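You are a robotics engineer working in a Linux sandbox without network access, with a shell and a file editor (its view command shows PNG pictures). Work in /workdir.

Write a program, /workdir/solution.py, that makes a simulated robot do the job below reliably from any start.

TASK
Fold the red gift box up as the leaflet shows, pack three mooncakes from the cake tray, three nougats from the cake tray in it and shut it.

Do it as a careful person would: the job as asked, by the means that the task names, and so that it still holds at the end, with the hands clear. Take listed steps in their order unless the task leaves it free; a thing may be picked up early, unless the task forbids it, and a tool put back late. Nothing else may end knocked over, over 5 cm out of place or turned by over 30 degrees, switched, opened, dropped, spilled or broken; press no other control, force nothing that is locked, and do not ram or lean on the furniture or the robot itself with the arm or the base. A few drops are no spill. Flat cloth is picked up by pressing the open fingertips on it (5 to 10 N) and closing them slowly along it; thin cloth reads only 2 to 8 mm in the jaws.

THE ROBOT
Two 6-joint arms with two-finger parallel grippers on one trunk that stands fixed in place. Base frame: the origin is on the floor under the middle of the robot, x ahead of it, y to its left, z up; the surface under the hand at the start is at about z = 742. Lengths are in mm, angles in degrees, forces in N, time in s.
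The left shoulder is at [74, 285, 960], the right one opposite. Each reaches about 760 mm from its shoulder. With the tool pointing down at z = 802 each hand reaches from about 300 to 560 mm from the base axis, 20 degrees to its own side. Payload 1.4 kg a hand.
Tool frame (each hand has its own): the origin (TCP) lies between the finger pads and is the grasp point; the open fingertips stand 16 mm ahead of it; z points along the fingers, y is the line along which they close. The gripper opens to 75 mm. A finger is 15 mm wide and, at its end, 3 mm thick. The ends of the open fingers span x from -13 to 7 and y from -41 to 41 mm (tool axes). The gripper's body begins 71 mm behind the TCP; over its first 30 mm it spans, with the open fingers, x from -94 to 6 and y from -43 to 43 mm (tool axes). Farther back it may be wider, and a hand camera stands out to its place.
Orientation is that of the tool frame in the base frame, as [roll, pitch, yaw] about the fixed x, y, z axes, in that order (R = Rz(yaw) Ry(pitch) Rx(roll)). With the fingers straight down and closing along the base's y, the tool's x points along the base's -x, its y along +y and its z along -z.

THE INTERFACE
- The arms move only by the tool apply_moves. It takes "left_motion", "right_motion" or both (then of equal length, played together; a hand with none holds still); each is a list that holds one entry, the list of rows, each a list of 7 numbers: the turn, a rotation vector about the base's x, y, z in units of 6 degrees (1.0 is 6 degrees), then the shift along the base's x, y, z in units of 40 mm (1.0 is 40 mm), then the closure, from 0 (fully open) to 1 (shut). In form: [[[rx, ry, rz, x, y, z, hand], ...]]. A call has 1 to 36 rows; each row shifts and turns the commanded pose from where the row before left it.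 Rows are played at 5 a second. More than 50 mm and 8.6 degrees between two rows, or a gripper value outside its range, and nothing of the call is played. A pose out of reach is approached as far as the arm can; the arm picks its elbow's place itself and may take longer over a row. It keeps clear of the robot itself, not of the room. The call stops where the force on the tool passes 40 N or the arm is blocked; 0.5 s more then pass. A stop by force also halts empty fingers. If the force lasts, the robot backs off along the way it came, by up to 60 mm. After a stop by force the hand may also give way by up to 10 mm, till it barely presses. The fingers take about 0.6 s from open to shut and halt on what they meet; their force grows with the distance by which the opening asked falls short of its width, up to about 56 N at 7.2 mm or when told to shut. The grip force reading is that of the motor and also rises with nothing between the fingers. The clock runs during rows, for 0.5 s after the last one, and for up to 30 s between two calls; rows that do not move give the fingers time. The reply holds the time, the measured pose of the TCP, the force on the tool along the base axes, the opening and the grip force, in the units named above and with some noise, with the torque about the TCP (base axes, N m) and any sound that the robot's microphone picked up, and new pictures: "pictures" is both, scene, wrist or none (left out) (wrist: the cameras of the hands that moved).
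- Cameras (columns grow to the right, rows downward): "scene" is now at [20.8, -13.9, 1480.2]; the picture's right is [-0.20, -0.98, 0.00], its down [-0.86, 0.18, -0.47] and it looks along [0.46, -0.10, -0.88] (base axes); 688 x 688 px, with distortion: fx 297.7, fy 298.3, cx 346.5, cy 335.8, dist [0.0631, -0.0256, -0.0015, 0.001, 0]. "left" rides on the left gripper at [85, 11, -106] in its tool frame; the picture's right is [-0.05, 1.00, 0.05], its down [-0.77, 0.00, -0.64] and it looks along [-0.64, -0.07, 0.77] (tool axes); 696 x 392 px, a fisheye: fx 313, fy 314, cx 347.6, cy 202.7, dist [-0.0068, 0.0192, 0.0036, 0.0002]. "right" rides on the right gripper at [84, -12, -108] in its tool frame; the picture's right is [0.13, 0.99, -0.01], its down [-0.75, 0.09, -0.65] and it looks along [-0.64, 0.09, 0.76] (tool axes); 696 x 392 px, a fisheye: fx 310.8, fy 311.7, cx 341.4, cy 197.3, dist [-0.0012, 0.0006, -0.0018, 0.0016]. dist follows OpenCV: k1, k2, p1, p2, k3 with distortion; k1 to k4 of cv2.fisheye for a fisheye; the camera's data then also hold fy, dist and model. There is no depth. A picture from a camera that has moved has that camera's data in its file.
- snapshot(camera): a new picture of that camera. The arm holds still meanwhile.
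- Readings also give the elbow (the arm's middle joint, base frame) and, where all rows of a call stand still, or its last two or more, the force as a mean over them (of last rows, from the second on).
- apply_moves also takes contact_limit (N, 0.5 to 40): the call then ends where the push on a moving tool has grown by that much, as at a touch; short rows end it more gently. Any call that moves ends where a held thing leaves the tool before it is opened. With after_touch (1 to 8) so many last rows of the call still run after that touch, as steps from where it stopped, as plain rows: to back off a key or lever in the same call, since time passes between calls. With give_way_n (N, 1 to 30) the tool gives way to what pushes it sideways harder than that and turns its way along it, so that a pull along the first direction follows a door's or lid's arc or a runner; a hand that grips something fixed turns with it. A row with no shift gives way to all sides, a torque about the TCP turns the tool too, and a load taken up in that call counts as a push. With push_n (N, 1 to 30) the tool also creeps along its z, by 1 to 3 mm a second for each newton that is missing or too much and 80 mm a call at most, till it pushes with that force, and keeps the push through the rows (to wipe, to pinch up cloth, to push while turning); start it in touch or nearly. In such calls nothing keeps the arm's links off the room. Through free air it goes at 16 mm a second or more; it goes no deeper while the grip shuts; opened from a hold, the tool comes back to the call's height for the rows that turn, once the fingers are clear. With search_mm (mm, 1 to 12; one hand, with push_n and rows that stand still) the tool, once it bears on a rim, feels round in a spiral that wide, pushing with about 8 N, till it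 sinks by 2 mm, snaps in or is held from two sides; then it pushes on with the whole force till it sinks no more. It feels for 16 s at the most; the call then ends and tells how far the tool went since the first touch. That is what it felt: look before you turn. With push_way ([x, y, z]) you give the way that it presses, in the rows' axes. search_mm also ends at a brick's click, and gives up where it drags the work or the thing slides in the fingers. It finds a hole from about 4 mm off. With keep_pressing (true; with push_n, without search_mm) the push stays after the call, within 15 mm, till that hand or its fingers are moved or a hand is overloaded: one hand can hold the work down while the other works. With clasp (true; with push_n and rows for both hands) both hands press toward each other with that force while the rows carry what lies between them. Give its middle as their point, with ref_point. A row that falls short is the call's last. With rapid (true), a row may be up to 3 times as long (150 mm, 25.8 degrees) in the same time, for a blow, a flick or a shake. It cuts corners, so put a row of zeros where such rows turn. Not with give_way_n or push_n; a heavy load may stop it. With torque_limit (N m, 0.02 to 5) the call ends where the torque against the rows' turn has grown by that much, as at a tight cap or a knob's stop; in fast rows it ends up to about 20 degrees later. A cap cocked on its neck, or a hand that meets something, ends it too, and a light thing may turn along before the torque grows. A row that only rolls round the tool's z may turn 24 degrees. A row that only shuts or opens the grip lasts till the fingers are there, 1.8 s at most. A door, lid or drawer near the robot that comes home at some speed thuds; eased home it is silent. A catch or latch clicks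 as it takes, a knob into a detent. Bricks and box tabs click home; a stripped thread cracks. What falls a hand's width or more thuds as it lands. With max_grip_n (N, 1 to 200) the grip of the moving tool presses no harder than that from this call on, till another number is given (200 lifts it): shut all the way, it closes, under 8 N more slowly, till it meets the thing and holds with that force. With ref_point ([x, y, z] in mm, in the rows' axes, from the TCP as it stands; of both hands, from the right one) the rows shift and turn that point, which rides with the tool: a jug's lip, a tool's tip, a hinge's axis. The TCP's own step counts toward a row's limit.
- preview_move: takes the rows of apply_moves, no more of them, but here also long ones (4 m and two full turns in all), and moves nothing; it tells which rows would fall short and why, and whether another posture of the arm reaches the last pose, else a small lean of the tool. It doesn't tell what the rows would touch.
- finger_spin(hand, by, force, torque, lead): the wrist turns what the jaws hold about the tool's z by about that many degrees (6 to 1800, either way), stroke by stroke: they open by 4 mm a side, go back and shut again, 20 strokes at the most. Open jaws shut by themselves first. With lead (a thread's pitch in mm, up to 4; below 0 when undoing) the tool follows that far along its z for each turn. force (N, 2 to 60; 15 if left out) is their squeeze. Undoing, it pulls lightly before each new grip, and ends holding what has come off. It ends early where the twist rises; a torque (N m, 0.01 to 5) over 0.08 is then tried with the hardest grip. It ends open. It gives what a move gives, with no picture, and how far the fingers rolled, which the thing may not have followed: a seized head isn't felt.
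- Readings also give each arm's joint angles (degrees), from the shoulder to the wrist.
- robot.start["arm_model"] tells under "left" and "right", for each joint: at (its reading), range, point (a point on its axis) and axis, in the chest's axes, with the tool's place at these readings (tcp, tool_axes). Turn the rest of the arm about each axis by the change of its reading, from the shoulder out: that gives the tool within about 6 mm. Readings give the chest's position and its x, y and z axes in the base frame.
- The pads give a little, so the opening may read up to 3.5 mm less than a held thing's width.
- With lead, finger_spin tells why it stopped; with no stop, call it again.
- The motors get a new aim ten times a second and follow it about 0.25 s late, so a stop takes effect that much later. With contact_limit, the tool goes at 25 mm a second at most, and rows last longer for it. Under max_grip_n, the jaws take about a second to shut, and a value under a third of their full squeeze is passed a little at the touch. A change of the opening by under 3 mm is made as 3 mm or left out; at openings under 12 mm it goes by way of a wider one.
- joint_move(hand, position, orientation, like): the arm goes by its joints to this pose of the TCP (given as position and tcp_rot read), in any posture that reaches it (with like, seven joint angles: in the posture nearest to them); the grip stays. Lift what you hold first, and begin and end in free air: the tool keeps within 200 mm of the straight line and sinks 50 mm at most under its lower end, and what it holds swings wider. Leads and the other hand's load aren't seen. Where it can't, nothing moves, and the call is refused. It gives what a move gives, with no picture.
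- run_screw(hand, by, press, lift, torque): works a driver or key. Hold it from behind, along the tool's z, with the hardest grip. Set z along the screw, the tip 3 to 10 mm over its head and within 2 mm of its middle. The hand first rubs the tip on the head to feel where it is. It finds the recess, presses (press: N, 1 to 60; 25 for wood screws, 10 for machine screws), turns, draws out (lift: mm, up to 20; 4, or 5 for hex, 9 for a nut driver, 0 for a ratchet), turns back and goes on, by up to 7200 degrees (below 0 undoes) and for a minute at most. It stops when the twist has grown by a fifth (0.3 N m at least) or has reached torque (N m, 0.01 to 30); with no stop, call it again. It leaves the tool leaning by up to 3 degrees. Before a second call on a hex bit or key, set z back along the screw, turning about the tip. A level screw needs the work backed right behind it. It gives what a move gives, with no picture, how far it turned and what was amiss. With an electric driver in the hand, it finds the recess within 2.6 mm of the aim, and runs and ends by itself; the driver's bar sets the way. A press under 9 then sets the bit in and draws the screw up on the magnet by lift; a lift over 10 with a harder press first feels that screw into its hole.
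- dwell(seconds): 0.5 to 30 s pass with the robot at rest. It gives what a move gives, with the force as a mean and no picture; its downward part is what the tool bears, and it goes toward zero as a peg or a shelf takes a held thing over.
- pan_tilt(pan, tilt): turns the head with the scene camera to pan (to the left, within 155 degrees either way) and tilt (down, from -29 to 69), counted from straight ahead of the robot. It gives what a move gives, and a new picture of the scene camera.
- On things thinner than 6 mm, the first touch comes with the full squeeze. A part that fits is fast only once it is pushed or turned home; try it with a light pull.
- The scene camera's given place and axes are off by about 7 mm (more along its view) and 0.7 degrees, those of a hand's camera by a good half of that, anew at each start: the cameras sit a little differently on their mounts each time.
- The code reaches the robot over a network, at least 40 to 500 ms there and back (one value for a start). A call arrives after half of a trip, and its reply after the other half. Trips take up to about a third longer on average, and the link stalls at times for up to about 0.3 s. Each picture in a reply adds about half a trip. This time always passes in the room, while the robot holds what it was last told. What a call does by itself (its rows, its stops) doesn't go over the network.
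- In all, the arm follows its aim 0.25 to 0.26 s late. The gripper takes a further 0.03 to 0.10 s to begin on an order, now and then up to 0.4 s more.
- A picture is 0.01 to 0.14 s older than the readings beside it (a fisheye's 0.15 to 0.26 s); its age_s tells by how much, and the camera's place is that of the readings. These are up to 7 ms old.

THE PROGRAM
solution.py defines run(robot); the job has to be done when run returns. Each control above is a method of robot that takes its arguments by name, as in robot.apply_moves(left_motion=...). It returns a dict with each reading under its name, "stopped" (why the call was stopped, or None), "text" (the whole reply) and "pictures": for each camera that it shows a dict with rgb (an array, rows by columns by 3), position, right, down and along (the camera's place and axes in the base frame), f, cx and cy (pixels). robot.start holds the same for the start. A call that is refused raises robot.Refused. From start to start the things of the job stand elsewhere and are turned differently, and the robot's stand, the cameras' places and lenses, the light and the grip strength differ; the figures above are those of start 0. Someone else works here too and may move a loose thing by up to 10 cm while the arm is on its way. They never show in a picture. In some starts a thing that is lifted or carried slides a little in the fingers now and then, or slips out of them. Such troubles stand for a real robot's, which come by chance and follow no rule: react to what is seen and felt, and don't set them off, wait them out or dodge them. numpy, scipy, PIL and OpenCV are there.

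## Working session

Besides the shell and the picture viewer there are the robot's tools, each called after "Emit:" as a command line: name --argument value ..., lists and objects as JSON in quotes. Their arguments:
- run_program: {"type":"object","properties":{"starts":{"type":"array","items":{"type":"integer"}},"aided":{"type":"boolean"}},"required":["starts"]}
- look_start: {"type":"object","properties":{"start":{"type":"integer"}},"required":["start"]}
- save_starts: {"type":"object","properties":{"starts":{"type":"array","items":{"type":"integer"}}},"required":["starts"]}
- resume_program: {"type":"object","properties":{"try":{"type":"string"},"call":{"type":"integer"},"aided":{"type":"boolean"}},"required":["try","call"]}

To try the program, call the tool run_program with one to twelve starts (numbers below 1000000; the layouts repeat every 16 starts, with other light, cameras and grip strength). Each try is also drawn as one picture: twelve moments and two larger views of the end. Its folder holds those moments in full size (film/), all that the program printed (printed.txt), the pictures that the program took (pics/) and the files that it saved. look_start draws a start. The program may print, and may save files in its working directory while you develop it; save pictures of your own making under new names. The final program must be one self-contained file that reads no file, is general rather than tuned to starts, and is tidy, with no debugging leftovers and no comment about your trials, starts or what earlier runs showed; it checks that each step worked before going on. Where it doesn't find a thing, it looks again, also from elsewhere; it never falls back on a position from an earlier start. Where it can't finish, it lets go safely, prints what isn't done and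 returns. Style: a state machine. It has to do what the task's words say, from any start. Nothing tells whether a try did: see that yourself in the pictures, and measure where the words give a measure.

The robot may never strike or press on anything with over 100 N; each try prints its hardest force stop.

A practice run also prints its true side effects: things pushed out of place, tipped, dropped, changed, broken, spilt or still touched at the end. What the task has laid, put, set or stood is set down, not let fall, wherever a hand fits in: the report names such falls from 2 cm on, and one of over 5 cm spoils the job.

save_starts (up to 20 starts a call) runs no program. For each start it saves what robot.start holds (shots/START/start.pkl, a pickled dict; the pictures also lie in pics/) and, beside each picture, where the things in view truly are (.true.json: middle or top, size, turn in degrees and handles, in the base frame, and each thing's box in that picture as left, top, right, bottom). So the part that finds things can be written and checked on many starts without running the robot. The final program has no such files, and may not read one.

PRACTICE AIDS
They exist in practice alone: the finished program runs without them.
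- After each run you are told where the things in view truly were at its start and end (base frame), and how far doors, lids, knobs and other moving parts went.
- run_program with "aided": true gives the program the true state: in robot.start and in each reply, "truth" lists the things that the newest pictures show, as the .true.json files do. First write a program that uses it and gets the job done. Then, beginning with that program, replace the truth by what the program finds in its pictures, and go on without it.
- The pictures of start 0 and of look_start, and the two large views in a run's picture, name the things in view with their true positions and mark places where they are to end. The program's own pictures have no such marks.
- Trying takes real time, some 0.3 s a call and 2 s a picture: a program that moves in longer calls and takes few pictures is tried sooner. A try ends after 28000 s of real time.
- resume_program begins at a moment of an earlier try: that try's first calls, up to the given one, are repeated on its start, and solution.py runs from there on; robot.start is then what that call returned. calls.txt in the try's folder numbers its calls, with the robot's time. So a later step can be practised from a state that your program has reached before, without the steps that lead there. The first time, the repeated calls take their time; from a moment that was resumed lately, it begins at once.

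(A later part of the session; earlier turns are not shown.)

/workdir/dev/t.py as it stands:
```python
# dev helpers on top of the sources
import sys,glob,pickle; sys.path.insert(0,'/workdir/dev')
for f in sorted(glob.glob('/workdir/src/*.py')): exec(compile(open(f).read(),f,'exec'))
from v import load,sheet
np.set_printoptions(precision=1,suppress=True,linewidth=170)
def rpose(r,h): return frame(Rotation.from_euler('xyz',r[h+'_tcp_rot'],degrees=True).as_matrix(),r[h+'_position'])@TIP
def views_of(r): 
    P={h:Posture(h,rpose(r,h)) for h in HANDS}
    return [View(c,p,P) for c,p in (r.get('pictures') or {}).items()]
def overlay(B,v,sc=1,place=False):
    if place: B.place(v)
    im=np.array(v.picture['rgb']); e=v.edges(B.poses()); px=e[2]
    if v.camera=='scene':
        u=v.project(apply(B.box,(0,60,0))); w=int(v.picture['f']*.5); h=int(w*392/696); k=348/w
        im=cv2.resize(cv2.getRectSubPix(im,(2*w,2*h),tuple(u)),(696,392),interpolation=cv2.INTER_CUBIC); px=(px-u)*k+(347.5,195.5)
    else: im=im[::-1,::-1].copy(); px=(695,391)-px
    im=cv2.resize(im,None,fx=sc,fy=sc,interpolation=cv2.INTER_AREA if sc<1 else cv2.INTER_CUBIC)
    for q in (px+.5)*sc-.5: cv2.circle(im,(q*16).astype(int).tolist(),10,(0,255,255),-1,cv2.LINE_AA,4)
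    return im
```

```bash
cd /workdir && cat src/g_job.py
```

```text
# ---------------------------------------------------------------- the job

SIDES = [name for name in FOLDS if name.endswith("side")]
EARS = sorted((name for name in FOLDS if name.endswith("ear")), key=lambda name: "front" in name)
LID_PANELS = {"left lid wing": (157, 82), "right lid wing": (157, 82), "lid flap": (141, 70)}  # the bend, and the least to stay
PER_KIND = 3
CAKE_GRIP = 4
GRIP_HEIGHT = 5


def any_angle(name):
    return [{name: angle} for angle in range(0, 97, 3)]


LATCHED = dict.fromkeys(front(0, 0), 90)
FRONTS = [LATCHED] + [front(wall, knee) for wall in (0, 4, *range(10, 67, 7)) for knee in (*range(0, 50, 5), *range(50, 130, 15))]
LIDS = [{"back wall": wall, "lid": lid} for wall in range(0, 91, 8) for lid in range(0, 91, 6) if lid < wall + 40]


class Job(Worker):
    """The states of the job. Each first checks whether its aim is met, works on it if not, and names the next state."""

    def __init__(self, robot):
        super().__init__(robot)
        self.state = self.interrupted = "find box"
        self.visits, self.setbacks = Counter(), 0
        self.carried = self.source = None
        self.settled = None  # the loose cakes that are known to lie flat and free

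    def find_box(self):
        if self.belief.update([self.overview(self.visits[self.state], (0, 90, 180, 270))]) < 0.5:
            self.belief.loosen(20)
            raise Trouble("the flat box is not in sight")
        self.calibrate()
        return "find tray"

    def find_tray(self):
        view = self.overview(self.visits[self.state])
        self.see_tray(view)
        self.table = find_table(view, np.array([self.supply, self.belief.box[:3, 3]]))
        self.clutter = find_clutter(view, self.level, np.r_[card_balls(self.belief.poses()), cake_balls(self.cakes)])
        return "clear tray"

    def clear_tray(self):
        place = parking(self.tray, self.cakes, self.belief.box, self.server, self.room_for_tray)
        if length(place - self.supply) < 25 or self.visits[self.state] > 3:
            return "raise sides"
        self.see_tray(self.view_from_above(self.supply))
        self.drag_tray(place)
        return "clear tray"

    def raise_sides(self):
        names = [name for name in SIDES if self.belief.angles[name] < 68]
        if not names:
            return "tuck ears"
        self.bend(Crease(self.belief.angles, names[0]), 140)
        self.survey(names[0], any_angle(names[0]))
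        return "raise sides"

    def tuck_ears(self, target=138):
        names = [name for name in EARS if self.belief.angles[name] < 72]
        if not names:
            return "raise front"
        name = names[0]
        rotation, _ = self.team_up(tucking(self.belief.angles, name, target))
        crease, start = Crease(self.belief.angles, name), self.belief.angles[name]
        self.stroke([on_ear(crease, rotation, start, 9)], 15)
        for angles in np.linspace(start, target, 15).reshape(3, -1):
            self.stroke([on_ear(crease, rotation, angle) for angle in angles], 12)
        self.belief.expect_fold(name, SET * target + 4)
        self.arms.wait(6)
        self.stroke([raised(on_ear(crease, rotation, target - 25, 1), height) for height in (0, 45)]
                    + [raised(on_side(crease, rotation, 28), height) for height in (35, 0)], 15)
        self.stroke([on_side(crease, rotation, 0)])
        self.stroke([raised(on_side(crease, rotation, 16), height) for height in (0, 35)], 15)
        self.lift(self.holder)
        self.survey(name, any_angle(name))
        return "tuck ears"

    def raise_front(self):
        angles = self.belief.angles
        if angles["front wall"] > 40:
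            return "roll front"
        self.bend(Front(angles), 162, rolling({**angles, **front(*ROLL[0][:2])}))
        self.survey("front wall", FRONTS)
        return "raise front"

    def roll_front(self):
        arms, angles = self.arms, self.belief.angles
        wall, knee = roll_start(angles)
        if wall > 80 and ("click" in arms.heard or self.visits[self.state] > 4):
            return "crease lid"
        place, _ = self.team_up(rolling(angles))
        self.stroke([on_front(*place, wall, knee, 62, room=20)], 15)
        for stage in (stage for stage in ROLL if sum(stage[:2]) >= wall + knee):
            self.stroke([on_front(*place, *stage)], 10)
            for _ in range(8):  # the ears slowly give way under the inner wall
                if arms.force(self.actor)[2] > 22:
                    arms.wait(3)
        self.press_tabs(place)
        end = self.at_rest(self.actor)._replace(opening=30)
        self.stroke([end, end, raised(end, 60)], 20, max_grip_n=200)
        self.lift(self.holder)
        for name in [*SIDES, *EARS[2:], *LATCHED]:
            self.belief.expect_fold(name, 89, 2)
        self.survey("front wall", FRONTS)
        return "roll front"

    def press_tabs(self, place):
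        """A pinch brings the tabs over their slots; then the ridge is pressed down, and slowly gives way until they click."""
        arms, hand, pitch = self.arms, self.actor, -21
        arms.heard = ""
        for grip in (8, 16, 30, 50):
            self.stroke([astride(*place, -12)] * 4, 10, max_grip_n=grip)
            if grip > 8:
                arms.wait(4)
            if arms.width(hand) < 12.5 - 0.04 * grip:
                break
        self.stroke([astride(*place, pitch)] * 3, 10, max_grip_n=min(grip, 10))
        for attempt in range(28):
            force = length(arms.force(hand))
            if force < 33 and pitch > -40:
                pitch -= 1 if force < 27 else 0.5
                self.stroke([astride(*place, pitch)], 10, max_grip_n=min(grip, 10 if attempt < 18 else 4))
            if force > 27:
                arms.wait(2)
            if "click" in arms.heard or arms.width(hand) > 16:
                return

    def crease_lid(self):
        """The wings and the flap are creased while the table still backs the lid."""
        names = [name for name, (_, least) in LID_PANELS.items() if self.belief.angles[name] < least]
        if not names:
            return "raise back"
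        self.bend(Crease(self.belief.angles, names[0]), LID_PANELS[names[0]][0])
        self.survey(names[0], any_angle(names[0]))
        return "crease lid"

    def raise_back(self):
        angles = self.belief.angles
        if angles["back wall"] > 16:
            return "find cakes"
        grip, _ = self.team_up(hoisting(angles), packing(self.belief.box, self.server), shutting({**angles, "back wall": 27}))
        self.stroke([on_wing(*grip, angles["back wall"], 40)])
        self.move(10, 5, dict(max_grip_n=15), **{self.actor: [on_wing(*grip, angles["back wall"], 0)]})
        for angle in range(10, 71, 15):
            self.stroke([on_wing(*grip, angle, 0, 1)])
        self.belief.expect_fold("back wall", 27)
        self.arms.wait(6)
        self.stroke([on_wing(*grip, 55, 0, 0.5), on_wing(*grip, 34, 0)])
        end = on_wing(*grip, 34, 40)
        self.move(10, 3, dict(max_grip_n=200), **{self.actor: [end]})
        self.stroke([Goal(shifted(end.pose, (0, -25, 50)))], 20)
        self.lift(self.holder)
        self.survey("back wall", LIDS)
        return "raise back"

    def missing(self):
        return [kind for kind in KINDS if sum(cake.kind == kind for cake in self.packed) < PER_KIND]

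    def wanted(self):
        return [cake for cake in self.cakes if cake.kind in self.missing()]

    def strays(self):
        return [cake for cake in self.wanted() if all(length(cake.foot - known.foot) > 20 for known in self.settled)]

    def find_cakes(self):
        self.make_room(packing(self.belief.box, self.server), shutting(self.belief.angles))
        self.see_tray(self.overview(self.visits[self.state]))
        for point in (self.supply, *(self.belief.box[:3, 3] + ahead * X for ahead in (0, 130, -80))):
            if not self.wanted():
                self.see_cakes(self.view_from_above(point))
        if not self.wanted():
            raise Trouble("no more cakes are in sight")
        return "take cake"

    def settle_cake(self):
        """A cake may stand on edge, lean or lie cramped; then a fingertip on its top draws it to where there is room."""
        arms, hand, stray = self.arms, self.server, self.strays()[0]
        upright = fit_cake(self.hide_packed(self.view_from_above(stray.foot)), stray._replace(size=CAKE_SIZE), 20, 5, 90)
        others = [cake for cake in self.cakes if cake is not stray]
        around = np.r_[self.room_for_hand.obstacles, rim_balls(self.tray), cake_balls(others),
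                       balls_at(apply(self.belief.box, cake_balls(self.packed)[:, :3]), 8)]

        def room(shift):
            balls = cake_balls([stray._replace(foot=upright.foot + shift)])
            inward = length(upright.foot - self.supply) - length(upright.foot + shift - self.supply)
            return min(gap(balls, around), inset(self.table, balls[:, :3]).min(), 20) + 0.12 * inward

        press = self.choose(Work(Ways(probes(upright.foot), hands=[hand])), np.eye(4), self.room_for_hand)[hand].goals[0]
        self.serve(raised(press, 25).pose)
        arms.move(10, 6, **{hand: [Goal(raised(press, 25).pose, 0)]})
        shifts = 40 * heading(upright.yaw + np.arange(90, 450, 45))
        cramped = room(0) < min(max(map(room, shifts)) - 10, 6)
        height = arms.feel(42 if cramped else 26, **{hand: press}).get(hand)
        if height is None:
            self.settled = [*self.settled, stray]
        else:
            shift = max(shifts[::4] if height > -12 else shifts, key=room)
            arms.move(4, 2, **{hand: [press._replace(pose=shifted(press.pose, share * shift + height * Z)) for share in (0, 1.2)]})
            self.cakes = [*others, stray._replace(foot=upright.foot + shift)]
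        self.lift(hand)
        return "take cake"

    def take_cake(self):
        arms, hand = self.arms, self.server
        if not self.missing():
            return "shut lid"
        if self.wanted():
            self.see_cakes(self.view_from_above(np.mean([cake.foot for cake in self.wanted()], 0)))
        if not self.wanted():
            return "find cakes"
        self.settled = self.cakes if self.settled is None else self.settled
        if self.strays():
            return "settle cake"
        self.settled = []
        grips = Ways(cake_grips(self.cakes, self.missing(), self.tray, self.belief.box, hand), hands=[hand])
        cake, yaw = self.choose(Work(grips), np.eye(4), self.room_for_hand)[hand].choice
        self.settled = self.cakes = [known for known in self.cakes if known is not cake]
        self.serve(at_cake(cake.foot, yaw, 50, OPEN).pose)
        seen = fit_cake(self.hide_packed(self.look(hand)), cake._replace(size=CAKE_SIZE), 20)
        if seen.match < 0.4 or abs(wrapped(seen.yaw - yaw, 90)) > 20:
            return "find cakes"
        at = partial(at_cake, seen.foot, yaw + wrapped(seen.yaw - yaw, 90))
        arms.move(15, 1, **{hand: [at(30, seen.size + 15)]})
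        height = arms.touch(**{hand: at(3, None)})[hand] + 1.5 + GRIP_HEIGHT
        arms.move(10, 6, dict(max_grip_n=CAKE_GRIP), **{hand: [at(height, None), at(height, None), at(height, 0)]})
        if abs(arms.width(hand) - CAKE_SIZE) > 9:
            arms.move(10, 3, **{hand: [at(height, seen.size + 15)]})
            raise Trouble("the fingers did not close on the cake")
        self.carried, self.source = seen._replace(size=arms.width(hand) + 1), at(height, 0)
        arms.move(12, **{hand: [at(height + 32, 0)]})
        return "place cake"

    def place_cake(self):
        arms, hand, cake = self.arms, self.server, self.carried
        if not arms.carries(hand):
            return "find cakes"
        ahead = np.sign(self.belief.box[0, 0]) * X
        place = cell(cake.kind, (1 - sum(known.kind == cake.kind for known in self.packed)) * (cake.size + 3) * ahead[0])
        self.serve(self.belief.box @ at_cake(place, bearing(ahead), 70, 0).pose)
        view, = self.glance(hand)
        held = fit_cake(self.belief.place(view), cake._replace(foot=arms.tip(hand) - GRIP_HEIGHT * Z), 12, 0.5)
        if not arms.carries(hand):
            raise Trouble("the cake has slipped out")
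        offset = (held.foot - arms.tip(hand)) @ self.belief.box[:3, 0] * X * (held.match > 0.1)
        self.move(10, 1, **{hand: [at_cake(place - offset - back * ahead, bearing(ahead), GRIP_HEIGHT + height, 0)
                                   for back, height in ((6, 55), (6, 12), (6, 4), (0, 3), (0, 0.5))]})
        end = self.at_rest(hand)._replace(opening=arms.width(hand) + 8)
        self.move(8, 3, **{hand: [end]})
        self.move(15, **{hand: [raised(end, 70)]})
        seen = fit_cake(self.hide_packed(self.look(hand)), cake._replace(foot=apply(self.belief.box, place)), 6, 0.5)
        if seen.match < 0.15:
            return "find cakes"
        self.packed.append(seen._replace(foot=place, yaw=0))
        return "take cake"

    def shut_lid(self):
        angles = self.belief.angles
        if is_shut(angles):
            return "clear box"
        place, guide = self.team_up(shutting(angles))
        guides = [on_ridge(*guide, *stage) for stage in GUIDE]
        self.stroke([on_lid(*place, angles["back wall"], angles["lid"], *stage) for stage in ((0, 12), (40, 8), (40,))], 15)
        for stage in SWING:
            self.stroke([on_lid(*place, *stage)], 15)
            self.check_lid_runs()
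        self.arms.wait(4)
        self.move(6, 1, **{self.holder: [self.at_rest(self.holder), *guides[1:4]]})
        for stage in TUCK:
            self.move(8, **{self.actor: [on_lid(*place, *stage)]})
            self.check_lid_runs()
        self.move(10, **{self.holder: guides[4:]})
        for stage in (*SEAT, *((*SEAT[-1], 0, down) for down in (2, 5, 10))):
            self.move(8, 3, **{self.actor: [on_lid(*place, *stage)]})
        self.arms.wait(6)
        self.move(10, **{self.actor: [on_lid(*place, *SEAT[-1], room) for room in (1, 30)]})
        self.arms.wait(3)
        for name in LIDS[0]:
            self.belief.expect_fold(name, 88)
        self.belief.find_folds([self.look("scene")], LIDS)
        self.survey("floor", LIDS)
        return "shut lid"

    def check_lid_runs(self):
        if self.arms.force(self.actor)[2] > 18:
            raise Trouble("the lid has caught on something")

    def clear_box(self):
        """Push the box out of the way by which the tray goes back."""
        if self.home is None:
            return "check lid"
        self.see_tray(self.overview(self.visits[self.state]))
        lane = np.concatenate([rim_balls(self.tray)[::2] + np.r_[share * (self.home - self.supply), 0]
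                               for share in np.linspace(0, 1, 8)])
        card = card_balls(self.belief.poses())
        if gap(card, lane) > 12:
            return "return tray"
        box, options = self.belief.box, []
        for normal, distance in product((X, Y, -X, -Y), range(20, 361, 20)):
            target = box @ frame(origin=distance * normal)
            moved = card + np.r_[(target - box)[:3, 3], 0]
            if inset(self.table, moved[:, :3]).min() > -20:
                options.append((0.1 * distance + 5 * max(30 - gap(moved, lane), 0), target))
        for _, target in sorted(options, key=lambda option: option[0]):
            if self.can_slide(box, target):
                self.slide(target, LIDS)
                return "shut lid"
        raise Trouble("the box cannot be pushed clear of the tray's place")

    def return_tray(self):
        self.see_tray(self.view_from_above(self.supply))
        if length(self.home - self.supply) < 25:
            return "check lid"
        self.drag_tray(self.home)
        return "return tray"

    def check_lid(self):
        self.survey("floor", LIDS)
        return "done" if is_shut(self.belief.angles) else "shut lid"

    def recover(self):
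        """After a trouble: let go, look at the box afresh, and take up the state that was interrupted."""
        self.let_go()
        if self.setbacks > 1:
            for hand, pose in AWAY.items():
                with suppress(self.robot.Refused):
                    if self.arms.tip(hand)[2] < self.headroom - 20:
                        self.arms.escape(hand, within_reach(hand, shifted(self.arms.pose(hand), 100 * Z)))
                    self.arms.escape(hand, within_reach(hand, pose))
        if len(self.belief.mount) == len(HANDS):
            doubtful = {"raise sides": map(any_angle, SIDES), "tuck ears": map(any_angle, EARS), "raise front": [FRONTS],
                        "roll front": [FRONTS], "crease lid": map(any_angle, LID_PANELS),
                        "raise back": [LIDS], "shut lid": [LIDS], "clear box": [LIDS]}
            self.survey("floor", *doubtful.get(self.interrupted, []))
        return "place cake" if any(map(self.arms.carries, HANDS)) else self.interrupted

    def step(self):
        """Run the present state once."""
        self.visits[self.state] += 1
        if self.visits[self.state] > STATES[self.state].visits:
            self.state = "stuck"
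            return
        if self.state != "recover":
            self.interrupted = self.state
        try:
            self.state, self.setbacks = STATES[self.state].act(self), 0
        except (Trouble, self.robot.Refused) as trouble:
            print(f"{self.state}: {trouble}")
            self.state, self.setbacks = "recover", self.setbacks + 1

    def finish(self):
        """Put back a cake that is still carried, take the hands away, and say what is left undone."""
        try:
            for hand in filter(self.arms.carries, HANDS):
                self.arms.travel(self.headroom, **{hand: raised(self.source, 30)})
                self.arms.move(10, 3, **{hand: [self.source, self.source._replace(opening=self.carried.size + 12)]})
            self.go(max(self.headroom, 900), **AWAY)
        except (Trouble, self.robot.Refused) as trouble:
            print(f"finish: {trouble}")
        if self.state != "done":
            print("Not done:", ", ".join(list(STATES)[list(STATES).index(self.interrupted):-1]))


State = namedtuple("State", "act visits")
STATES = {
    "find box": State(Job.find_box, 4),
    "find tray": State(Job.find_tray, 4),
    "clear tray": State(Job.clear_tray, 5),
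    "raise sides": State(Job.raise_sides, 12),
    "tuck ears": State(Job.tuck_ears, 10),
    "raise front": State(Job.raise_front, 9),
    "roll front": State(Job.roll_front, 7),
    "crease lid": State(Job.crease_lid, 16),
    "raise back": State(Job.raise_back, 5),
    "find cakes": State(Job.find_cakes, 9),
    "settle cake": State(Job.settle_cake, 16),
    "take cake": State(Job.take_cake, 34),
    "place cake": State(Job.place_cake, 16),
    "shut lid": State(Job.shut_lid, 9),
    "clear box": State(Job.clear_box, 6),
    "return tray": State(Job.return_tray, 6),
    "check lid": State(Job.check_lid, 4),
    "recover": State(Job.recover, 20),
}


def run(robot):
    job = Job(robot)
    while job.state in STATES:
        job.step()
    job.finish()
```

```bash
cd /workdir && cat src/f_worker.py; cat src/bb_things.py
```

```text
# ---------------------------------------------------------------- working at the table

AWAY = {hand: frame(attitude(75 * side, 15), (130, 620 * side, 1000)) for hand, side in HANDS.items()}
WORKPLACE = np.array([405, 0])  # where both hands reach best
PLACES = list(product(range(320, 500, 20), range(-150, 271, 30), (-15, 0, 15)))  # x, y and turn


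class Worker:
    """Keeps track of what is on the table, moves it about, and teams the hands up on the box."""

    def __init__(self, robot):
        self.robot, self.belief, self.random = robot, Belief(), np.random.default_rng(0)
        self.arms = Arms(robot, self.belief)
        self.table = self.tray = self.actor = self.holder = self.hold = None
        self.clutter, self.cakes, self.packed = NOTHING, [], []
        self.home = None  # where the tray stood before it was moved
        self.tried = []  # the poses at which work began; what has to be done again is done another way

    @property
    def level(self):
        return self.belief.box[2, 3] - CARD / 2

    @property
    def headroom(self):
        return self.level + standing(self.belief.angles)[:, 2].max(initial=40) + 25

    @property
    def room(self):
        return Room(self.table, np.r_[self.clutter, rim_balls(self.tray, 18), cake_balls(self.cakes)], self.tried)

    @property
    def room_for_tray(self):
        return Room(self.table, np.r_[self.clutter, card_balls(self.belief.poses())], self.tried)

    @property
    def room_for_hand(self):
        card = card_balls(self.belief.poses())
        return Room(self.table, np.r_[self.clutter, card[card[:, 2] > self.level + 10]], self.tried)

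    @property
    def supply(self):
        """Where the tray is expected."""
        return self.tray.pose[:3, 3] if self.tray else np.median([cake.foot for cake in self.cakes], 0)

    @property
    def server(self):
        """The hand on the tray's side of the box."""
        return "left" if self.tray.pose[1, 3] > self.belief.box[1, 3] else "right"

    def go(self, height, **poses):
        """Take hands over a height to these poses; they open unless they carry a cake."""
        self.arms.travel(height, **{hand: Goal(within_reach(hand, pose), 0 if self.arms.carries(hand) else OPEN)
                                    for hand, pose in poses.items()})

    def serve(self, pose):
        """Take the serving hand to a pose, as low as the card beneath its way allows; the other hand keeps away."""
        hand, card = self.server, card_balls(self.belief.poses())
        if length(self.arms.tip(other(hand)) - AWAY[other(hand)][:3, 3]) > 50:
            self.go(self.headroom, **{other(hand): AWAY[other(hand)]})
        track = balls_at(np.linspace(self.arms.tip(hand), pose[:3, 3], 12), 75)
        beneath = gap((card * (1, 1, 0, 1))[:, None], track * (1, 1, 0, 1)) < 0
        self.go(card[beneath, 2].max(initial=self.level + 30) + 20, **{hand: pose})

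    def look(self, camera):
        return self.belief.place(self.arms.view(camera))

    def overview(self, attempt, turns=(0,)):
        """A picture of the whole table; each attempt turns the head another way."""
        self.go(max(self.headroom, 900), **AWAY)
        self.robot.pan_tilt(pan=(20, 0, -20)[attempt % 3], tilt=62)
        view = self.look("scene")
        self.belief.locate(view, turns)
        return view

    def calibrate(self):
        """Learn the errors of the arms from looks at the flat box in different postures."""
        for hand in HANDS:
            foot = np.r_[FOOT[hand][:2], self.level]
            for reach, spin, height in ((380, 0, 190), (480, -70, 110), (480, 70, 110), (500, 0, 70)):
                line = np.maximum(self.belief.box[:3, 3] - foot, (380, -999, 0))
                place = foot + min(length(line), reach) * unit(line) - 60 * heading(bearing(line) + spin) + height * Z
                self.go(0, **{**AWAY, hand: frame(attitude(bearing(line) + spin), place)})
                view, scene = self.arms.view(hand), self.look("scene")
                if hand in self.belief.mount or self.belief.find_mount(view):
                    self.belief.locate(scene)
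                    self.belief.update([view, scene])
            if hand not in self.belief.mount:
                raise Trouble("a hand's camera does not show its fingertips")

    def survey(self, name="floor", *choices):
        """Look where the box is, from beside one of its panels, and which of each choice of states it is in."""
        belief = self.belief
        x, y, _ = apply(belief.poses()[name], PANELS[name].corners.mean(0))
        x, z = max(x - 90, 290), max(self.level + 160, self.headroom)
        self.go(self.headroom, **{hand: frame(attitude(-25 * side, 10), (x, side * np.clip(side * y + 160, -60, 520), z))
                                  for hand, side in HANDS.items()})
        if not belief.explain([self.look("scene"), *map(self.look, HANDS)], 5, choices):
            belief.loosen(20)
            raise Trouble("the box does not look as expected")

    def glance(self, *hands):
        """Check with the hands' cameras that the box is where it was, and learn how the hands stand to it."""
        views, belief = list(map(self.look, hands)), self.belief
        before = belief.mean.copy(), belief.covariance.copy()
        belief.loosen(2)
        if belief.update(views) < 0.5:
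            belief.mean, belief.covariance = before
            raise Trouble("the box is not where it was")
        return views

    def hide_packed(self, view):
        """Disregard the packed cakes in a picture, and expect no cake to show through a wall."""
        poses = self.belief.poses()
        outside = [name for name, pose in poses.items() if (view.pose - pose)[:3, 3] @ pose[:3, 2] < 0]
        view.clear *= 1 - view.cover(poses, outside)
        for cake in self.packed:
            view.hide(apply(self.belief.box, cake.foot + 1.04 * cake.size * CAKE_SHAPE * WRAPPER_PLACE))
        return view

    def see_cakes(self, view):
        """Note the loose cakes that a picture shows; those that it cannot show are taken to be where they were."""
        packed = [apply(self.belief.box, cake.foot) for cake in self.packed]
        hidden = [cake for cake in self.cakes if sample(view.clear, view.project(cake_balls([cake])[:, :3])).mean() < 0.8]
        self.cakes = []
        for cake in find_cakes(self.hide_packed(view), self.level + TRAY_FLOOR) + hidden:
            if all(length(cake.foot - foot) > 36 for foot in packed + [known.foot for known in self.cakes]):
                self.cakes.append(cake)
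        self.cakes = [cake for cake in self.cakes if length(cake.foot - [self.supply, self.belief.box[:3, 3]]).min() < 240]

    def see_tray(self, view):
        """Find the tray and its cakes in a picture, where it is expected or else farther off."""
        self.see_cakes(view)
        if not self.tray and not self.cakes:
            raise Trouble("no cakes are in sight")
        cakes = [cake for cake in self.cakes if length(cake.foot - self.belief.box[:3, 3]) > 110]
        near, far = (fit_tray(view, np.r_[self.supply[:2], self.level], cakes, spread) for spread in (40, 120))
        tray = far if far.match > near.match + 0.05 else near
        if tray.match < 0.15:
            raise Trouble("the tray is not in sight")
        self.tray = tray

    def view_from_above(self, point):
        aim = azimuth(self.server, point)
        self.serve(frame(attitude(aim), np.r_[point[:2], self.level + 150] - 100 * heading(aim)))
        return self.look(self.server)

    def move(self, step, settle=0, options=(), **paths):
        """Move hands through goals of the box frame."""
        self.arms.move(step, settle, options, **{hand: [placed(self.belief.box, goal) for goal in goals]
                                                 for hand, goals in paths.items()})

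    def touch(self, **goals):
        return self.arms.touch(**{hand: placed(self.belief.box, goal) for hand, goal in goals.items()})

    def at_rest(self, hand):
        """The goal, in the box frame, at which a hand stays where it is without pushing."""
        return Goal(np.linalg.inv(self.belief.box) @ self.arms.pose(hand))

    def lift(self, *hands):
        self.move(10, **{hand: [raised(self.at_rest(hand), height) for height in (0, 20)] for hand in hands})

    def choose(self, work, origin, room):
        ways = plan(work, origin, room).ways
        if not ways:
            raise Trouble("the hands have no room for this")
        self.tried += [origin @ way.goals[0].pose for way in ways.values()][:1]
        return ways

    def hover(self, ways):
        """Bring the hands over their first goals for a last look; a hand that has none goes out of the way."""
        goals = {hand: Goal(pose, OPEN) for hand, pose in AWAY.items()}
        for hand, (_, _, (goal, *_)) in ways.items():
            goals[hand] = placed(self.belief.box, raised(Goal(goal.pose, goal.opening), max(70 - goal.pose[2, 3], 15)))
        self.arms.travel(self.headroom, **goals)
        self.glance(*ways)

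    def fits(self, start, end):
        """Whether the box has room to slide straight from one pose to another, and stands safely there."""
        card = apply(blend(start, end, np.linspace(0, 1, 6)), card_balls(panel_poses(np.eye(4), self.belief.angles))[:, :3])
        shadow = balls_at(card * (1, 1, 0) + self.level * Z, np.maximum(card[..., 2] - self.level - 45, 16))  # wider if tall
        gaps = np.array([gap(balls_at(card, CARD), self.clutter), gap(shadow, rim_balls(self.tray))])
        return all(gaps.min(1) > np.minimum(gaps[:, 0] - 2, 8)) and inset(self.table, apply(end, [(0, 0, 0), (0, 150, 0)])).min() > 70

    def sliding(self, start, end):
        return sliding(self.belief.angles, np.linalg.inv(start) @ end, cake_balls(self.packed))

    def can_slide(self, start, end, bound=999):
        return np.allclose(start, end) or self.fits(start, end) and plan(self.sliding(start, end), start, self.room, bound).ways

    def best_place(self, works, places):
        """The pose that best suits these pieces of work, counting the effort of sliding the box to it; None if none does."""
        box, room = self.belief.box, self.room
        targets, askew = [(0, box)], wrapped(bearing(box[:, 0]), 180)
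        for x, y, spin in {(x, y, spin * (abs(spin) > 6)) for x, y, yaw in places for spin in (0, yaw - askew)}:
            target = frame(turn(Z, spin) @ box[:3, :3], (x, y, box[2, 3]))
            effort = 20 + 0.08 * length(apply(target, (0, 30, 0))[:2] - WORKPLACE) + 15 * bool(spin) + 0.2 * abs(spin)
            targets.append((effort, target))
        best, choice = 330, None
        for cost, target in sorted(targets, key=lambda option: option[0]):
            if cost > best - 3:
                break
            halt = frame(box[:3, :3], target[:3, 3])  # it may only be possible to turn it once it is there
            detour = length((halt - box)[:3, 3]) > 25 and self.fits(halt, target)
            if not (detour or target is box or self.fits(box, target)):
                continue
            for work, most in zip(works, (999, 80, 80)):  # what comes later can be done elsewhere
                cost += plan(work, target, room, min(best - cost, most)).cost if cost < best - 1 else 0
            if cost < best - 3 and self.can_slide(box, target):
                best, choice = cost, target
            elif cost < best - 18 and detour and self.can_slide(box, halt) and self.can_slide(halt, target, 45):
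                best, choice = cost + 15, halt
        return choice

    def slide(self, target, *choices):
        ways = self.choose(self.sliding(self.belief.box, target), self.belief.box, self.room)
        self.hover(ways)
        self.move(20, **{hand: [raised(way.goals[0], 18)._replace(force=0 * Z)] for hand, way in ways.items()})
        paths, heights = {}, self.touch(**{hand: way.goals[1] for hand, way in ways.items()})
        for hand, way in ways.items():
            pull = 3 * unit(way.goals[-1].pose[:3, 3] - way.goals[0].pose[:3, 3])
            paths[hand] = [raised(goal, heights[hand])._replace(force=goal.force + pull * (number > 0))
                           for number, goal in enumerate(way.goals[1:])]
        self.move(12, **paths)
        lags = {hand: (path[-1].pose - self.at_rest(hand).pose)[:3, 3] * (1, 1, 0) for hand, path in paths.items()}
        self.move(12, **{hand: [path[-1]._replace(pose=shifted(path[-1].pose, lags[hand]))] for hand, path in paths.items()})
        self.lift(*ways)
        self.belief.expect_box(target, 10)
        self.survey("floor", *choices)

    def make_room(self, *works):
        """Slide the box until it stands well for these pieces of work."""
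        for _ in range(3):
            target = self.best_place(works, PLACES)
            if target is None:
                target = self.best_place(works, self.random.uniform((300, -150, -25), (490, 180, 30), (2000, 3)))
            if target is None or np.allclose(target, self.belief.box):
                break
            self.slide(target)

    def team_up(self, work, *later):
        """Hold the box down with one hand and bring the other over the start of its stroke; tell what they chose."""
        self.make_room(work, *later)
        ways = self.choose(work, self.belief.box, self.room)
        self.hover(ways)
        self.actor, self.holder = ways
        press = ways[self.holder].goals[0]
        self.hold = raised(press, self.touch(**{self.holder: press})[self.holder])
        self.move(5, **{self.holder: [self.hold]})
        return [way.choice for way in ways.values()]

    def stroke(self, goals, step=8, **options):
        """Move the working hand while the holding hand takes up its push."""
        braces = [self.hold._replace(force=self.hold.force - goal.force * (0.55, 0.55, 0)) for goal in goals]
        try:
            self.move(step, 0, options, **{self.actor: goals, self.holder: braces})
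        except Trouble as trouble:
            if "held thing" not in str(trouble):  # card that gives way between the fingers is reported so
                raise

    def prise(self, crease, hook):
        """Lift a flat panel by friction on its cut edge until it stays ajar. A light first bite leaves more edge for the second."""
        for effort in (0.68, 1):
            height = self.touch(**{self.actor: beside_panel(crease, hook)})[self.actor]
            self.stroke([raised(prising(crease, hook, angle, effort), height)
                         for angle in np.r_[0, 0, 0, 0:6:1.5, 7:22:3.5, np.linspace(25, crease.AJAR, 6)]], 45)
            self.arms.wait(4)
            self.stroke([on_panel(crease, hook, crease.AJAR - 6, 0, 0), beside_panel(crease, hook, 14, 25)], 20)

    def bend(self, crease, target, *later):
        """Bend a panel up from the table to an angle, and keep it there for its crease to set."""
        hook, _ = self.team_up(creasing(self.belief.angles, crease, target), *later)
        start = sum(self.belief.angles[name] for name in crease.state(0))
        if start < 16:
            self.prise(crease, hook)
            start = 10
        self.stroke([beside_panel(crease, hook, 10, start, 8)], 10)
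        goals = [on_panel(crease, hook, angle, 9) for angle in np.linspace(start + 2, target, 13)]
        self.stroke(goals, 12)
        for name, angle in crease.state(target).items():
            self.belief.expect_fold(name, SET * angle)
        self.arms.wait(8)
        back = [on_panel(crease, hook, angle, 9, 0) for angle in np.linspace(target - 10, SET * target - 10, 6)]
        self.stroke(back + [raised(back[-1], 25)], 12)
        self.lift(self.holder)

    def drag_tray(self, place):
        """Pinch the tray's rim and draw it over the table to a place."""
        arms, hand, tray = self.arms, self.server, self.tray
        shift = (place - tray.pose[:3, 3]) * (1, 1, 0)
        ways = self.choose(Work(Ways(rim_grips(tray, shift), cake_balls(self.cakes), [hand])), np.eye(4), self.room_for_hand)
        self.go(self.headroom, **{hand: raised(ways[hand].goals[0], 90).pose})
        self.see_tray(self.look(hand))
        if length(self.tray.pose[:3, 3] - tray.pose[:3, 3]) > 25:
            raise Trouble("the tray is not where it was")
        self.home = tray.pose[:3, 3] if self.home is None else self.home
        grip = on_rim(self.tray, *ways[hand].choice)
        arms.move(25, 1, **{hand: [raised(grip, 30)]})
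        pose = raised(grip, arms.touch(**{hand: grip})[hand] + 1.5).pose
        arms.move(10, 5, dict(max_grip_n=25), **{hand: [Goal(pose), Goal(pose, 0)]})
        arms.move(12, 2, **{hand: [Goal(shifted(pose, share * shift + 2 * Z), 0, 1.5 * unit(shift)) for share in np.linspace(0, 1, 6)]})
        end = arms.pose(hand)
        arms.move(10, 3, dict(max_grip_n=200), **{hand: [Goal(end), Goal(end, 22)]})
        self.lift(hand)
        shift, before = (end - pose)[:3, 3] * (1, 1, 0), (self.tray, self.cakes)
        self.tray = self.tray._replace(pose=shifted(self.tray.pose, shift))
        self.cakes = [cake._replace(foot=cake.foot + shift) for cake in self.cakes]
        try:
            self.see_tray(self.view_from_above(self.supply))
        except Trouble:  # it has not come along
            self.tray, self.cakes = before
            raise

    def let_go(self):
        """Ease off, open the fingers a little unless they carry a cake, and lift them away from the robot."""
        arms = self.arms
        for shift in ((0, 0, 0), (0, 0, 15), (12, 0, 15)):
            goals = {hand: [Goal(shifted(arms.pose(hand), shift), max(arms.opening[hand], 22))]
                     for hand in HANDS if not arms.carries(hand)}
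            try:
                arms.move(12, 1, dict(max_grip_n=200), **goals)
            except Trouble:
                arms.command = arms.read_both()

# ---------------------------------------------------------------- cakes, tray and table

KINDS = ("mooncake", "nougat")
CAKE_SIZE, CAKE_SHAPE = 47.0, np.array([1, 1, 0.43])
TRAY_FLOOR, TRAY_RIM = 4.0, 12.0
Cake = namedtuple("Cake", "kind foot yaw size match")
Tray = namedtuple("Tray", "pose size match")
Table = namedtuple("Table", "normals offsets")


def make_wrapper():
    """Points on a cake of size one, with their normals and areas; the band on its top counts against its colour."""
    def scatter(count):
        return [((index + 0.5) / count - 0.5, (index * 0.618034 + 0.5 / count) % 1 - 0.5) for index in range(count)]

    patches = [((x, y, 1), Z, (-0.3 if 0.24 < x < 0.47 and abs(y) < 0.45 else 1) / 144) for x, y in scatter(144)]
    for normal in (X, Y, -X, -Y):
        patches += [(normal / 2 + x * np.cross(normal, Z) + (y + 0.5) * Z, normal, CAKE_SHAPE[2] / 55) for x, y in scatter(55)]
    return [np.array(column, float) for column in zip(*patches)]


WRAPPER_PLACE, WRAPPER_NORMAL, WRAPPER_AREA = make_wrapper()
RIM_NORMAL = np.repeat([X, Y, -X, -Y], 17, 0)
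RIM_PLACE = RIM_NORMAL / 2 + scaled(np.tile(np.linspace(-0.42, 0.42, 17), 4), np.cross(Z, RIM_NORMAL))


def fit_cake(view, guess, spread, sizes=7, tilt=0):
    """The cake near a guess that fits a picture best; with a tilt of 90 it stands on edge."""
    colour, sight = view.colours[guess.kind], unit(view.pose[:3, 3] - guess.foot)
    around = guess.foot + WRAPPER_PLACE * (guess.size * CAKE_SHAPE + (spread, spread, 0))
    full = max(np.percentile(sample(colour, view.project(around)), 93), 0.25)
    votes = np.clip(6 * colour / full - 2.7, -1, 1) * np.maximum(view.clear, colour > full / 2)
    places, normals = np.array([WRAPPER_PLACE * CAKE_SHAPE, WRAPPER_NORMAL]) @ turn(X, tilt)
    places -= (0, (places[:, 1].min() + places[:, 1].max()) / 2, places[:, 2].min())

    def score(trials):
        turns, sizes = turn(Z, -trials[:, 3]), trials[:, 4]
        points = trials[:, None, :3] + sizes[:, None, None] * places @ turns
        shown = np.maximum(normals @ turns @ sight, 0) * WRAPPER_AREA
        return dot(sample(votes, view.project(points)), shown) * (sizes / guess.size) ** 2

    best, match = climb(score, np.r_[guess.foot, 0, guess.size], (spread, spread, 0, 200, sizes))
    return Cake(guess.kind, best[:3], *best[3:], match)


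def find_cakes(view, floor):
    """The cakes that a picture shows, best first: patches of their colour that are as large as a cake and no larger."""
    grid, cakes = table_grid(floor, 4), []
    for kind in KINDS:
        patch = np.float32(sample(view.colours[kind], view.project(grid + 17 * Z)) > 0.17)
        fill = cv2.blur(patch, (9, 9)) * (cv2.dilate(cv2.blur(patch, (31, 31)), disc(35)) < 0.8) * (grid[..., 0] < 750)
        while fill.max() > 0.45:
            place = grid.reshape(-1, 3)[fill.argmax()]
            cake = fit_cake(view, Cake(kind, place, 0, CAKE_SIZE, 0), 12)
            cakes += [cake] * int(cake.match > 0.3 and all(length(cake.foot - known.foot) > 36 for known in cakes))
            fill[length(grid - cake.foot) < 40] = 0
    return sorted(cakes, key=lambda cake: -cake.match)


def cake_balls(cakes):
    corners = np.array(list(product((-0.36, 0, 0.36), (-0.36, 0, 0.36), (0.25,))))
    return balls_at(np.reshape([cake.foot + cake.size * corners @ turn(Z, -cake.yaw) for cake in cakes], (-1, 3)), 8)


def fit_tray(view, middle, cakes, spread):
    """The tray near a point of the table: its rim is a thin dark line around the cakes."""
    grey, free = np.log(view.rgb.mean(2) + 10), np.uint8(view.card < -0.5)
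    corners = cake_balls(cakes)[:, :3]
    for pixel in view.project(corners):
        cv2.circle(free, pixel.round().astype(int).tolist(), 4, 0, -1)

    def tray(trials, match=0):
        return Tray(frame(turn(Z, trials[..., 3]), trials[..., :3]), trials[..., 4:], match)

    def score(trials):
        pose, size, _ = tray(trials)
        pixels = view.project(np.array([apply(pose, RIM_PLACE * size[:, None] + out * RIM_NORMAL + 6 * Z) for out in (-2, -11, 7)]))
        shades = sample(grey, pixels)
        line = np.clip(shades[1:] - shades[0], -0.04, 0.1).mean(0) * sample(free, pixels).min(0)
        outside = (abs(apply(np.linalg.inv(pose), corners)) - size[:, None] / 2)[..., :2].max(2) + 8
        return 10 * line.mean(1) - 0.002 * np.clip(outside, 0, 10).sum(1)

    fits = [climb(score, np.r_[middle, yaw, 190, 268, 0], (spread, spread, 0, 12, 22, 26, 0)) for yaw in range(0, 180, 20)]
    return tray(*max(fits, key=lambda fit: fit[1]))


def rim_balls(tray, radius=5):
    return balls_at(apply(tray.pose, RIM_PLACE * tray.size - 3 * RIM_NORMAL + 7 * Z), radius)


def find_table(view, points):
    """The right and the front edge of the table on which these points lie. An edge may hide behind the deck."""
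    def score(normals, offsets, places):
        line = scaled(offsets, normals)[:, None] + scaled(places, np.cross(Z, normals)[:, None]) + points[0, 2] * Z
        pixels = view.project(line + scaled([[[5], [13], [21]], [[-5], [-13], [-21]]], normals)[..., None, :])
        pixels = np.moveaxis(pixels, 2, 0)
        step = length(np.diff(np.median(sample(view.rgb, pixels), 2), axis=1))[:, 0]
        return ((np.minimum(step, 14 + 0.1 * step) - 9) * (sample(view.card, pixels).max((1, 2)) < -0.5)).mean(1)

    def right_score(trials):
        normals = heading(trials[:, 0])
        return score(normals, (normals @ points.T).min(1) - trials[:, 1], -np.arange(330, 900, 15))

    (yaw, beyond), _ = climb(right_score, np.array([90, 330]), (30, 290))
    normals = heading(np.array([yaw, yaw - 90]))
    right, front = (normals @ points.T).min(1) - (beyond, 20)
    fronts = np.arange(front, 0, -2)
    scores = score(np.tile(normals[1], (len(fronts), 1)), fronts, right + np.arange(20, 1300, 15))
    return Table(normals, np.array([right, fronts[scores.argmax()]]))


def inset(table, points):
    """How far points lie inside the table's edges."""
    return (points @ table.normals.T - table.offsets).min(-1)


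def find_clutter(view, height, known):
    """Balls that cover what else stands on the table: coloured things, and the leaflet with its two large red pictures."""
    grid = table_grid(height, 5)
    pixels = view.project(grid)
    rgb, apart = sample(view.rgb, pixels), gap(balls_at(grid[:, :, None], 0), known) > 30
    cold = (rgb[..., 1] > 1.4 * rgb[..., 0] + 10) & apart
    balls = [balls_at(grid[::5, ::5][cv2.erode(np.uint8(cold), disc(3))[::5, ::5] > 0] + 20 * Z, 35)]
    pictures = cv2.morphologyEx(np.uint8((sample(view.redness, pixels) > 0.25) & apart), cv2.MORPH_OPEN, disc(4))
    count, labels = cv2.connectedComponents(pictures)
    middles = sorted((grid[labels == label].mean(0) for label in range(1, count)), key=lambda middle: middle[0])[:2]
    if len(middles) == 2:
        along = unit(np.subtract(*sorted(middles, key=lambda middle: -middle[1])))
        foot = frame(turn(Z, bearing(along) - 90), np.mean(middles, 0))
        balls.append(balls_at(apply(foot, [(0.3 * z - 45, y, z) for y in range(-200, 193, 32) for z in range(0, 260, 40)]), 30))
    return np.concatenate(balls)
```

```bash
cd /workdir && cat dev/harness.py; cat dev/g.sh; cat dev/p.py
```

```text
# ================= dev harness
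import pickle, base64, traceback, zlib, time as _time, sys as _sys
np.set_printoptions(precision=1, suppress=True, linewidth=170)
LOG = open('log.txt', 'w')
def say(*a): _print(*a, file=LOG, flush=True)
_print = print
def print(*a): say('  !!', *a)
def ab(n): return {'lid': 'lid'}.get(n, ''.join(w[0] for w in n.split()))
def I(v): return '(' + ','.join('%.0f' % x for x in np.ravel(v)) + ')'
def PB(b): return I([*b[:2, 3], bearing(b[:, 0])])
class Spy:
    def __init__(s, r, n): s.r = r; s.n = n; s.start = r.start; s.Refused = r.Refused; s.log = []; s.T = {}; s.said = {}; s.job = None; s.last = r.start; s.truth(r.start)
    def truth(s, r):
        o = ''
        for t in r.get('truth') or []:
            n = t['name'].replace('red gift box ', ''); s.T[n] = t
            v = round(t['now']) if 'now' in t else (*map(int, t['centre']), int(t['yaw']), t['tilt']) if n in ('red gift box', 'cake tray') else 0
            if v != s.said.get(n, 0): s.said[n] = v; o += ' %s=%s' % (ab(n), str(v).replace(' ', ''))
        return o
    def __getattr__(s, name):
        def call(**k):
            r = getattr(s.r, name)(**k); s.n += 1
            if name == 'preview_move': return r
            s.last = {**s.last, **r}
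            o = ''
            f = lambda v: ' '.join('%.0f' % x for x in v)
            for h in HANDS:
                if h + '_motion' in k and s.job:
                    A = s.job.arms; A.reading = r
                    o += ' %s[%s] F(%s) w%.0f' % (h[0], ' '.join('%.1f' % x for x in apply(np.linalg.inv(s.job.belief.box), A.tip(h))), f(r[h + '_contact_force']), r[h + '_gripper_width'])
            for l in r['text'].split('\n'):
                if l and not l.startswith(('time_s', 'left_', 'right_', 'chest', 'head pan', 'left joints allow', 'right joints allow', 'taken', 'stops so far')): o += ' !' + l[:260]
            o += s.truth(r)
            if o: say('#%d' % s.n + o)
            pics = {c: dict(p, rgb=cv2.imencode('.jpg', np.asarray(p['rgb']), [1, 96, cv2.IMWRITE_JPEG_SAMPLING_FACTOR, cv2.IMWRITE_JPEG_SAMPLING_FACTOR_444])[1]) for c, p in (r.get('pictures') or {}).items()}
            s.log.append(dict(n=s.n, name=name, args=k, r={**s.last, 'pictures': pics}, T=dict(s.T), B=pickle.dumps(s.job.belief.__dict__) if pics else None))
            return r
        return call
    def mark(s, tag):
        j = s.job
        say('== %s @%d t=%.0f cpu=%.0f' % (tag, s.n, s.last['time_s'], _time.process_time()))
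        flat = lambda v: ('NT', type(v).__name__, tuple(v)) if hasattr(v, '_fields') else [flat(x) for x in v] if type(v) is list else v
        open('cp%d.pkl' % s.n, 'wb').write(pickle.dumps((s.n, j.belief.__dict__, j.arms.command, j.arms.opening, {k: flat(v) for k, v in j.__dict__.items() if k not in ('arms', 'belief', 'robot')})))
def unflat(v): return globals()[v[1]](*v[2]) if type(v) is tuple and len(v) == 3 and type(v[0]) is str and v[0] == 'NT' else [unflat(x) for x in v] if type(v) is list else v
def wrap(owner, name, after):
    f = owner[name] if type(owner) is dict else getattr(owner, name)
    def g(*a, **k):
        r = None
        try:
            r = f(*a, **k); return r
        finally: after(r, *a, **k)
    owner.__setitem__(name, g) if type(owner) is dict else setattr(owner, name, g)
AG = [0]; SAID = {}
def _upd(r, B, views): AG[0] = r or 0; SPY.log[-1].setdefault('fits', []).append((None, pickle.dumps(B.__dict__), [v.camera for v in views]))
def _fit(tag):
    def f(r, j, *a, **k):
        A = j.belief.angles; T = SPY.T; b = T.get('red gift box')
        say('   %s %.2f' % (tag, AG[0]), *([PB(j.belief.box) + ('e' + I([*(j.belief.mean[:3] - b['centre']), wrapped(j.belief.mean[3] - b['yaw'])]) if b else '')] * (tag != 'gl')),
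            *['%s=%.0f' % (ab(n), A[n]) + ('(%.0f)' % T[n]['now'] if n in T and abs(T[n]['now'] - A[n]) > 2 else '') for n in FOLDS
              if tag != 'gl' and (abs(A[n] - SAID.get(n, 0)) > 4 or (n in T and abs(T[n]['now'] - A[n]) > 8))])
        if tag != 'gl': SAID.update(A)
    return f
def _ch(c): return I([x for x in c if np.ndim(x) == 0 and not isinstance(x, Crease)]) if np.ndim(c[0]) == 0 else ''
def _lean(w): return '%.0f' % np.degrees(np.arccos(-w.goals[0].pose[2, 2].clip(-1, 1)))
def _tray(r, j, *a):
    t = SPY.T.get('cake tray')
    if j.tray: say('   tray', PB(j.tray.pose) + I(j.tray.size[:2]), '%.2f' % j.tray.match, 'e' + I(j.tray.pose[:2, 3] - t['centre'][:2]) if t else '', ''.join(sorted(c.kind[0] for c in j.cakes)))
def _cake(r, view, guess, spread, *a):
    if r and _sys._getframe(2).f_code.co_name != 'find_cakes':
        T = [t for t in SPY.last.get('truth') or [] if t['name'] == r.kind]; t = min(T, key=lambda t: length(r.foot - t['centre']), default=None)
        say('   cake', r.kind[0], I(r.foot - guess.foot), '%.0f %.2f' % (r.size, r.match), 'e' + I([*(r.foot - t['centre'])[:2], wrapped(r.yaw - t['yaw'], 90)]) if t else '')
def instrument():
    wrap(Belief, 'update', _upd); wrap(Worker, 'survey', _fit('sv')); wrap(Worker, 'glance', _fit('gl')); wrap(Worker, 'calibrate', _fit('cal'))
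    wrap(Worker, 'hover', lambda r, j, ways: say('   ways', *[h[0] + _ch(w.choice) + _lean(w) for h, w in ways.items()]))
    wrap(Worker, 'best_place', lambda r, j, *a: r is None or np.allclose(r, j.belief.box) or say('   slide', PB(r)))
    wrap(Worker, 'see_tray', _tray); wrap(globals(), 'fit_cake', _cake)
def until(j, *ends):
    while j.state in STATES and j.state not in ends:
        n = SPY.n; s = j.state; j.step()
        if SPY.n > n: SPY.mark(s)
def main(j): until(j); say('END', j.state); j.finish()
def run(robot):
    global SPY
    st = pickle.loads(zlib.decompress(base64.b64decode(STATE))) if STATE else None
    SPY = Spy(robot, st[0] if st else 0); j = SPY.job = Job(SPY); instrument()
    if st: j.belief.__dict__.update(st[1]); j.arms.command, j.arms.opening = st[2:4]; j.__dict__.update({k: unflat(v) for k, v in st[4].items()})
    try: main(j)
    except Exception: say("EXC " + "".join(traceback.format_exc().splitlines(1)[-1:])[:300] + " ".join(f"{f.name}:{f.lineno}" for f in traceback.extract_tb(_sys.exc_info()[2])))
    finally:
        SPY.mark('end'); pickle.dump(SPY.log, open('out2.pkl', 'wb'))
#!/bin/bash
# g.sh run start from to [width]
awk -v a=$3 -v b=$4 '/^#/{n=substr($1,2)+0} /^==/{match($0,/@[0-9]+/); n=substr($0,RSTART+1,RLENGTH-1)+0} n>=a&&n<=b' /workdir/runs/$(printf %03d $1)_start$2/log.txt | cut -c1-${5:-200}
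# p.py run call[-call][:cams] ... [-s scale] [-o overlay] [-z zoom on tips]
exec(open('/workdir/dev/t.py').read())
def load2(n):
    L=pickle.load(open(sorted(glob.glob('/workdir/runs/%03d_start%s'%(int(str(n).split('.')[0]),(str(n)+'.*').split('.')[1])))[0]+'/out2.pkl','rb'))
    for e in L:
        for p in e['r']['pictures'].values(): p['rgb']=cv2.imdecode(p['rgb'],1)
    return L
def belief(b):
    B=Belief(); B.__dict__.update(pickle.loads(b)); return B
if __name__=='__main__' and len(sys.argv)>2:
    a=sys.argv[1:]; sc=.7; ov='-o' in a; zo='-z' in a; a=[x for x in a if x not in('-o','-z')]
    if '-s' in a: k=a.index('-s'); sc=float(a[k+1]); a=a[:k]
    L=load2(a[0]); ims=[];lab=[]
    for s in a[1:]:
        i,_,c=s.partition(':'); lo,_,hi=i.partition('-'); lo=int(lo); hi=int(hi or lo)
        for k,e in enumerate(L):
            if lo<=e['n']<=hi:
                F=[x['fits'][-1][1] for x in L[k:]+L[k::-1] if 'fits' in x]
                for v in views_of(e['r']):
                    if c and v.camera[0] not in c: continue
                    if ov: im=overlay(belief(F[0]),v,sc,True)
                    else:
                        im=v.picture['rgb']
                        if v.camera=='scene':
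                            t=e['T'].get('red gift box'); u=v.project(np.array(t['centre'] if t else [400,100,742])+[20,60,20]); w=int(v.picture['f']*.5); im=cv2.resize(cv2.getRectSubPix(im,(2*w,2*int(w*392/696)),tuple(u)),(696,392),interpolation=cv2.INTER_CUBIC)
                        elif zo: im=cv2.resize(cv2.getRectSubPix(im,(174,98),tuple(v.project(v.postures[v.camera].pose[:3,3])))[::-1,::-1],(696,392),interpolation=cv2.INTER_CUBIC)
                        else: im=im[::-1,::-1]
                        im=cv2.resize(im,None,fx=sc,fy=sc,interpolation=cv2.INTER_AREA if sc<1 else cv2.INTER_CUBIC)
                    ims.append(im); lab.append('%d %s'%(e['n'],v.camera[0]))
    sheet(ims,min(len(ims),max(1,int(2.1/sc))),labels=lab)
```

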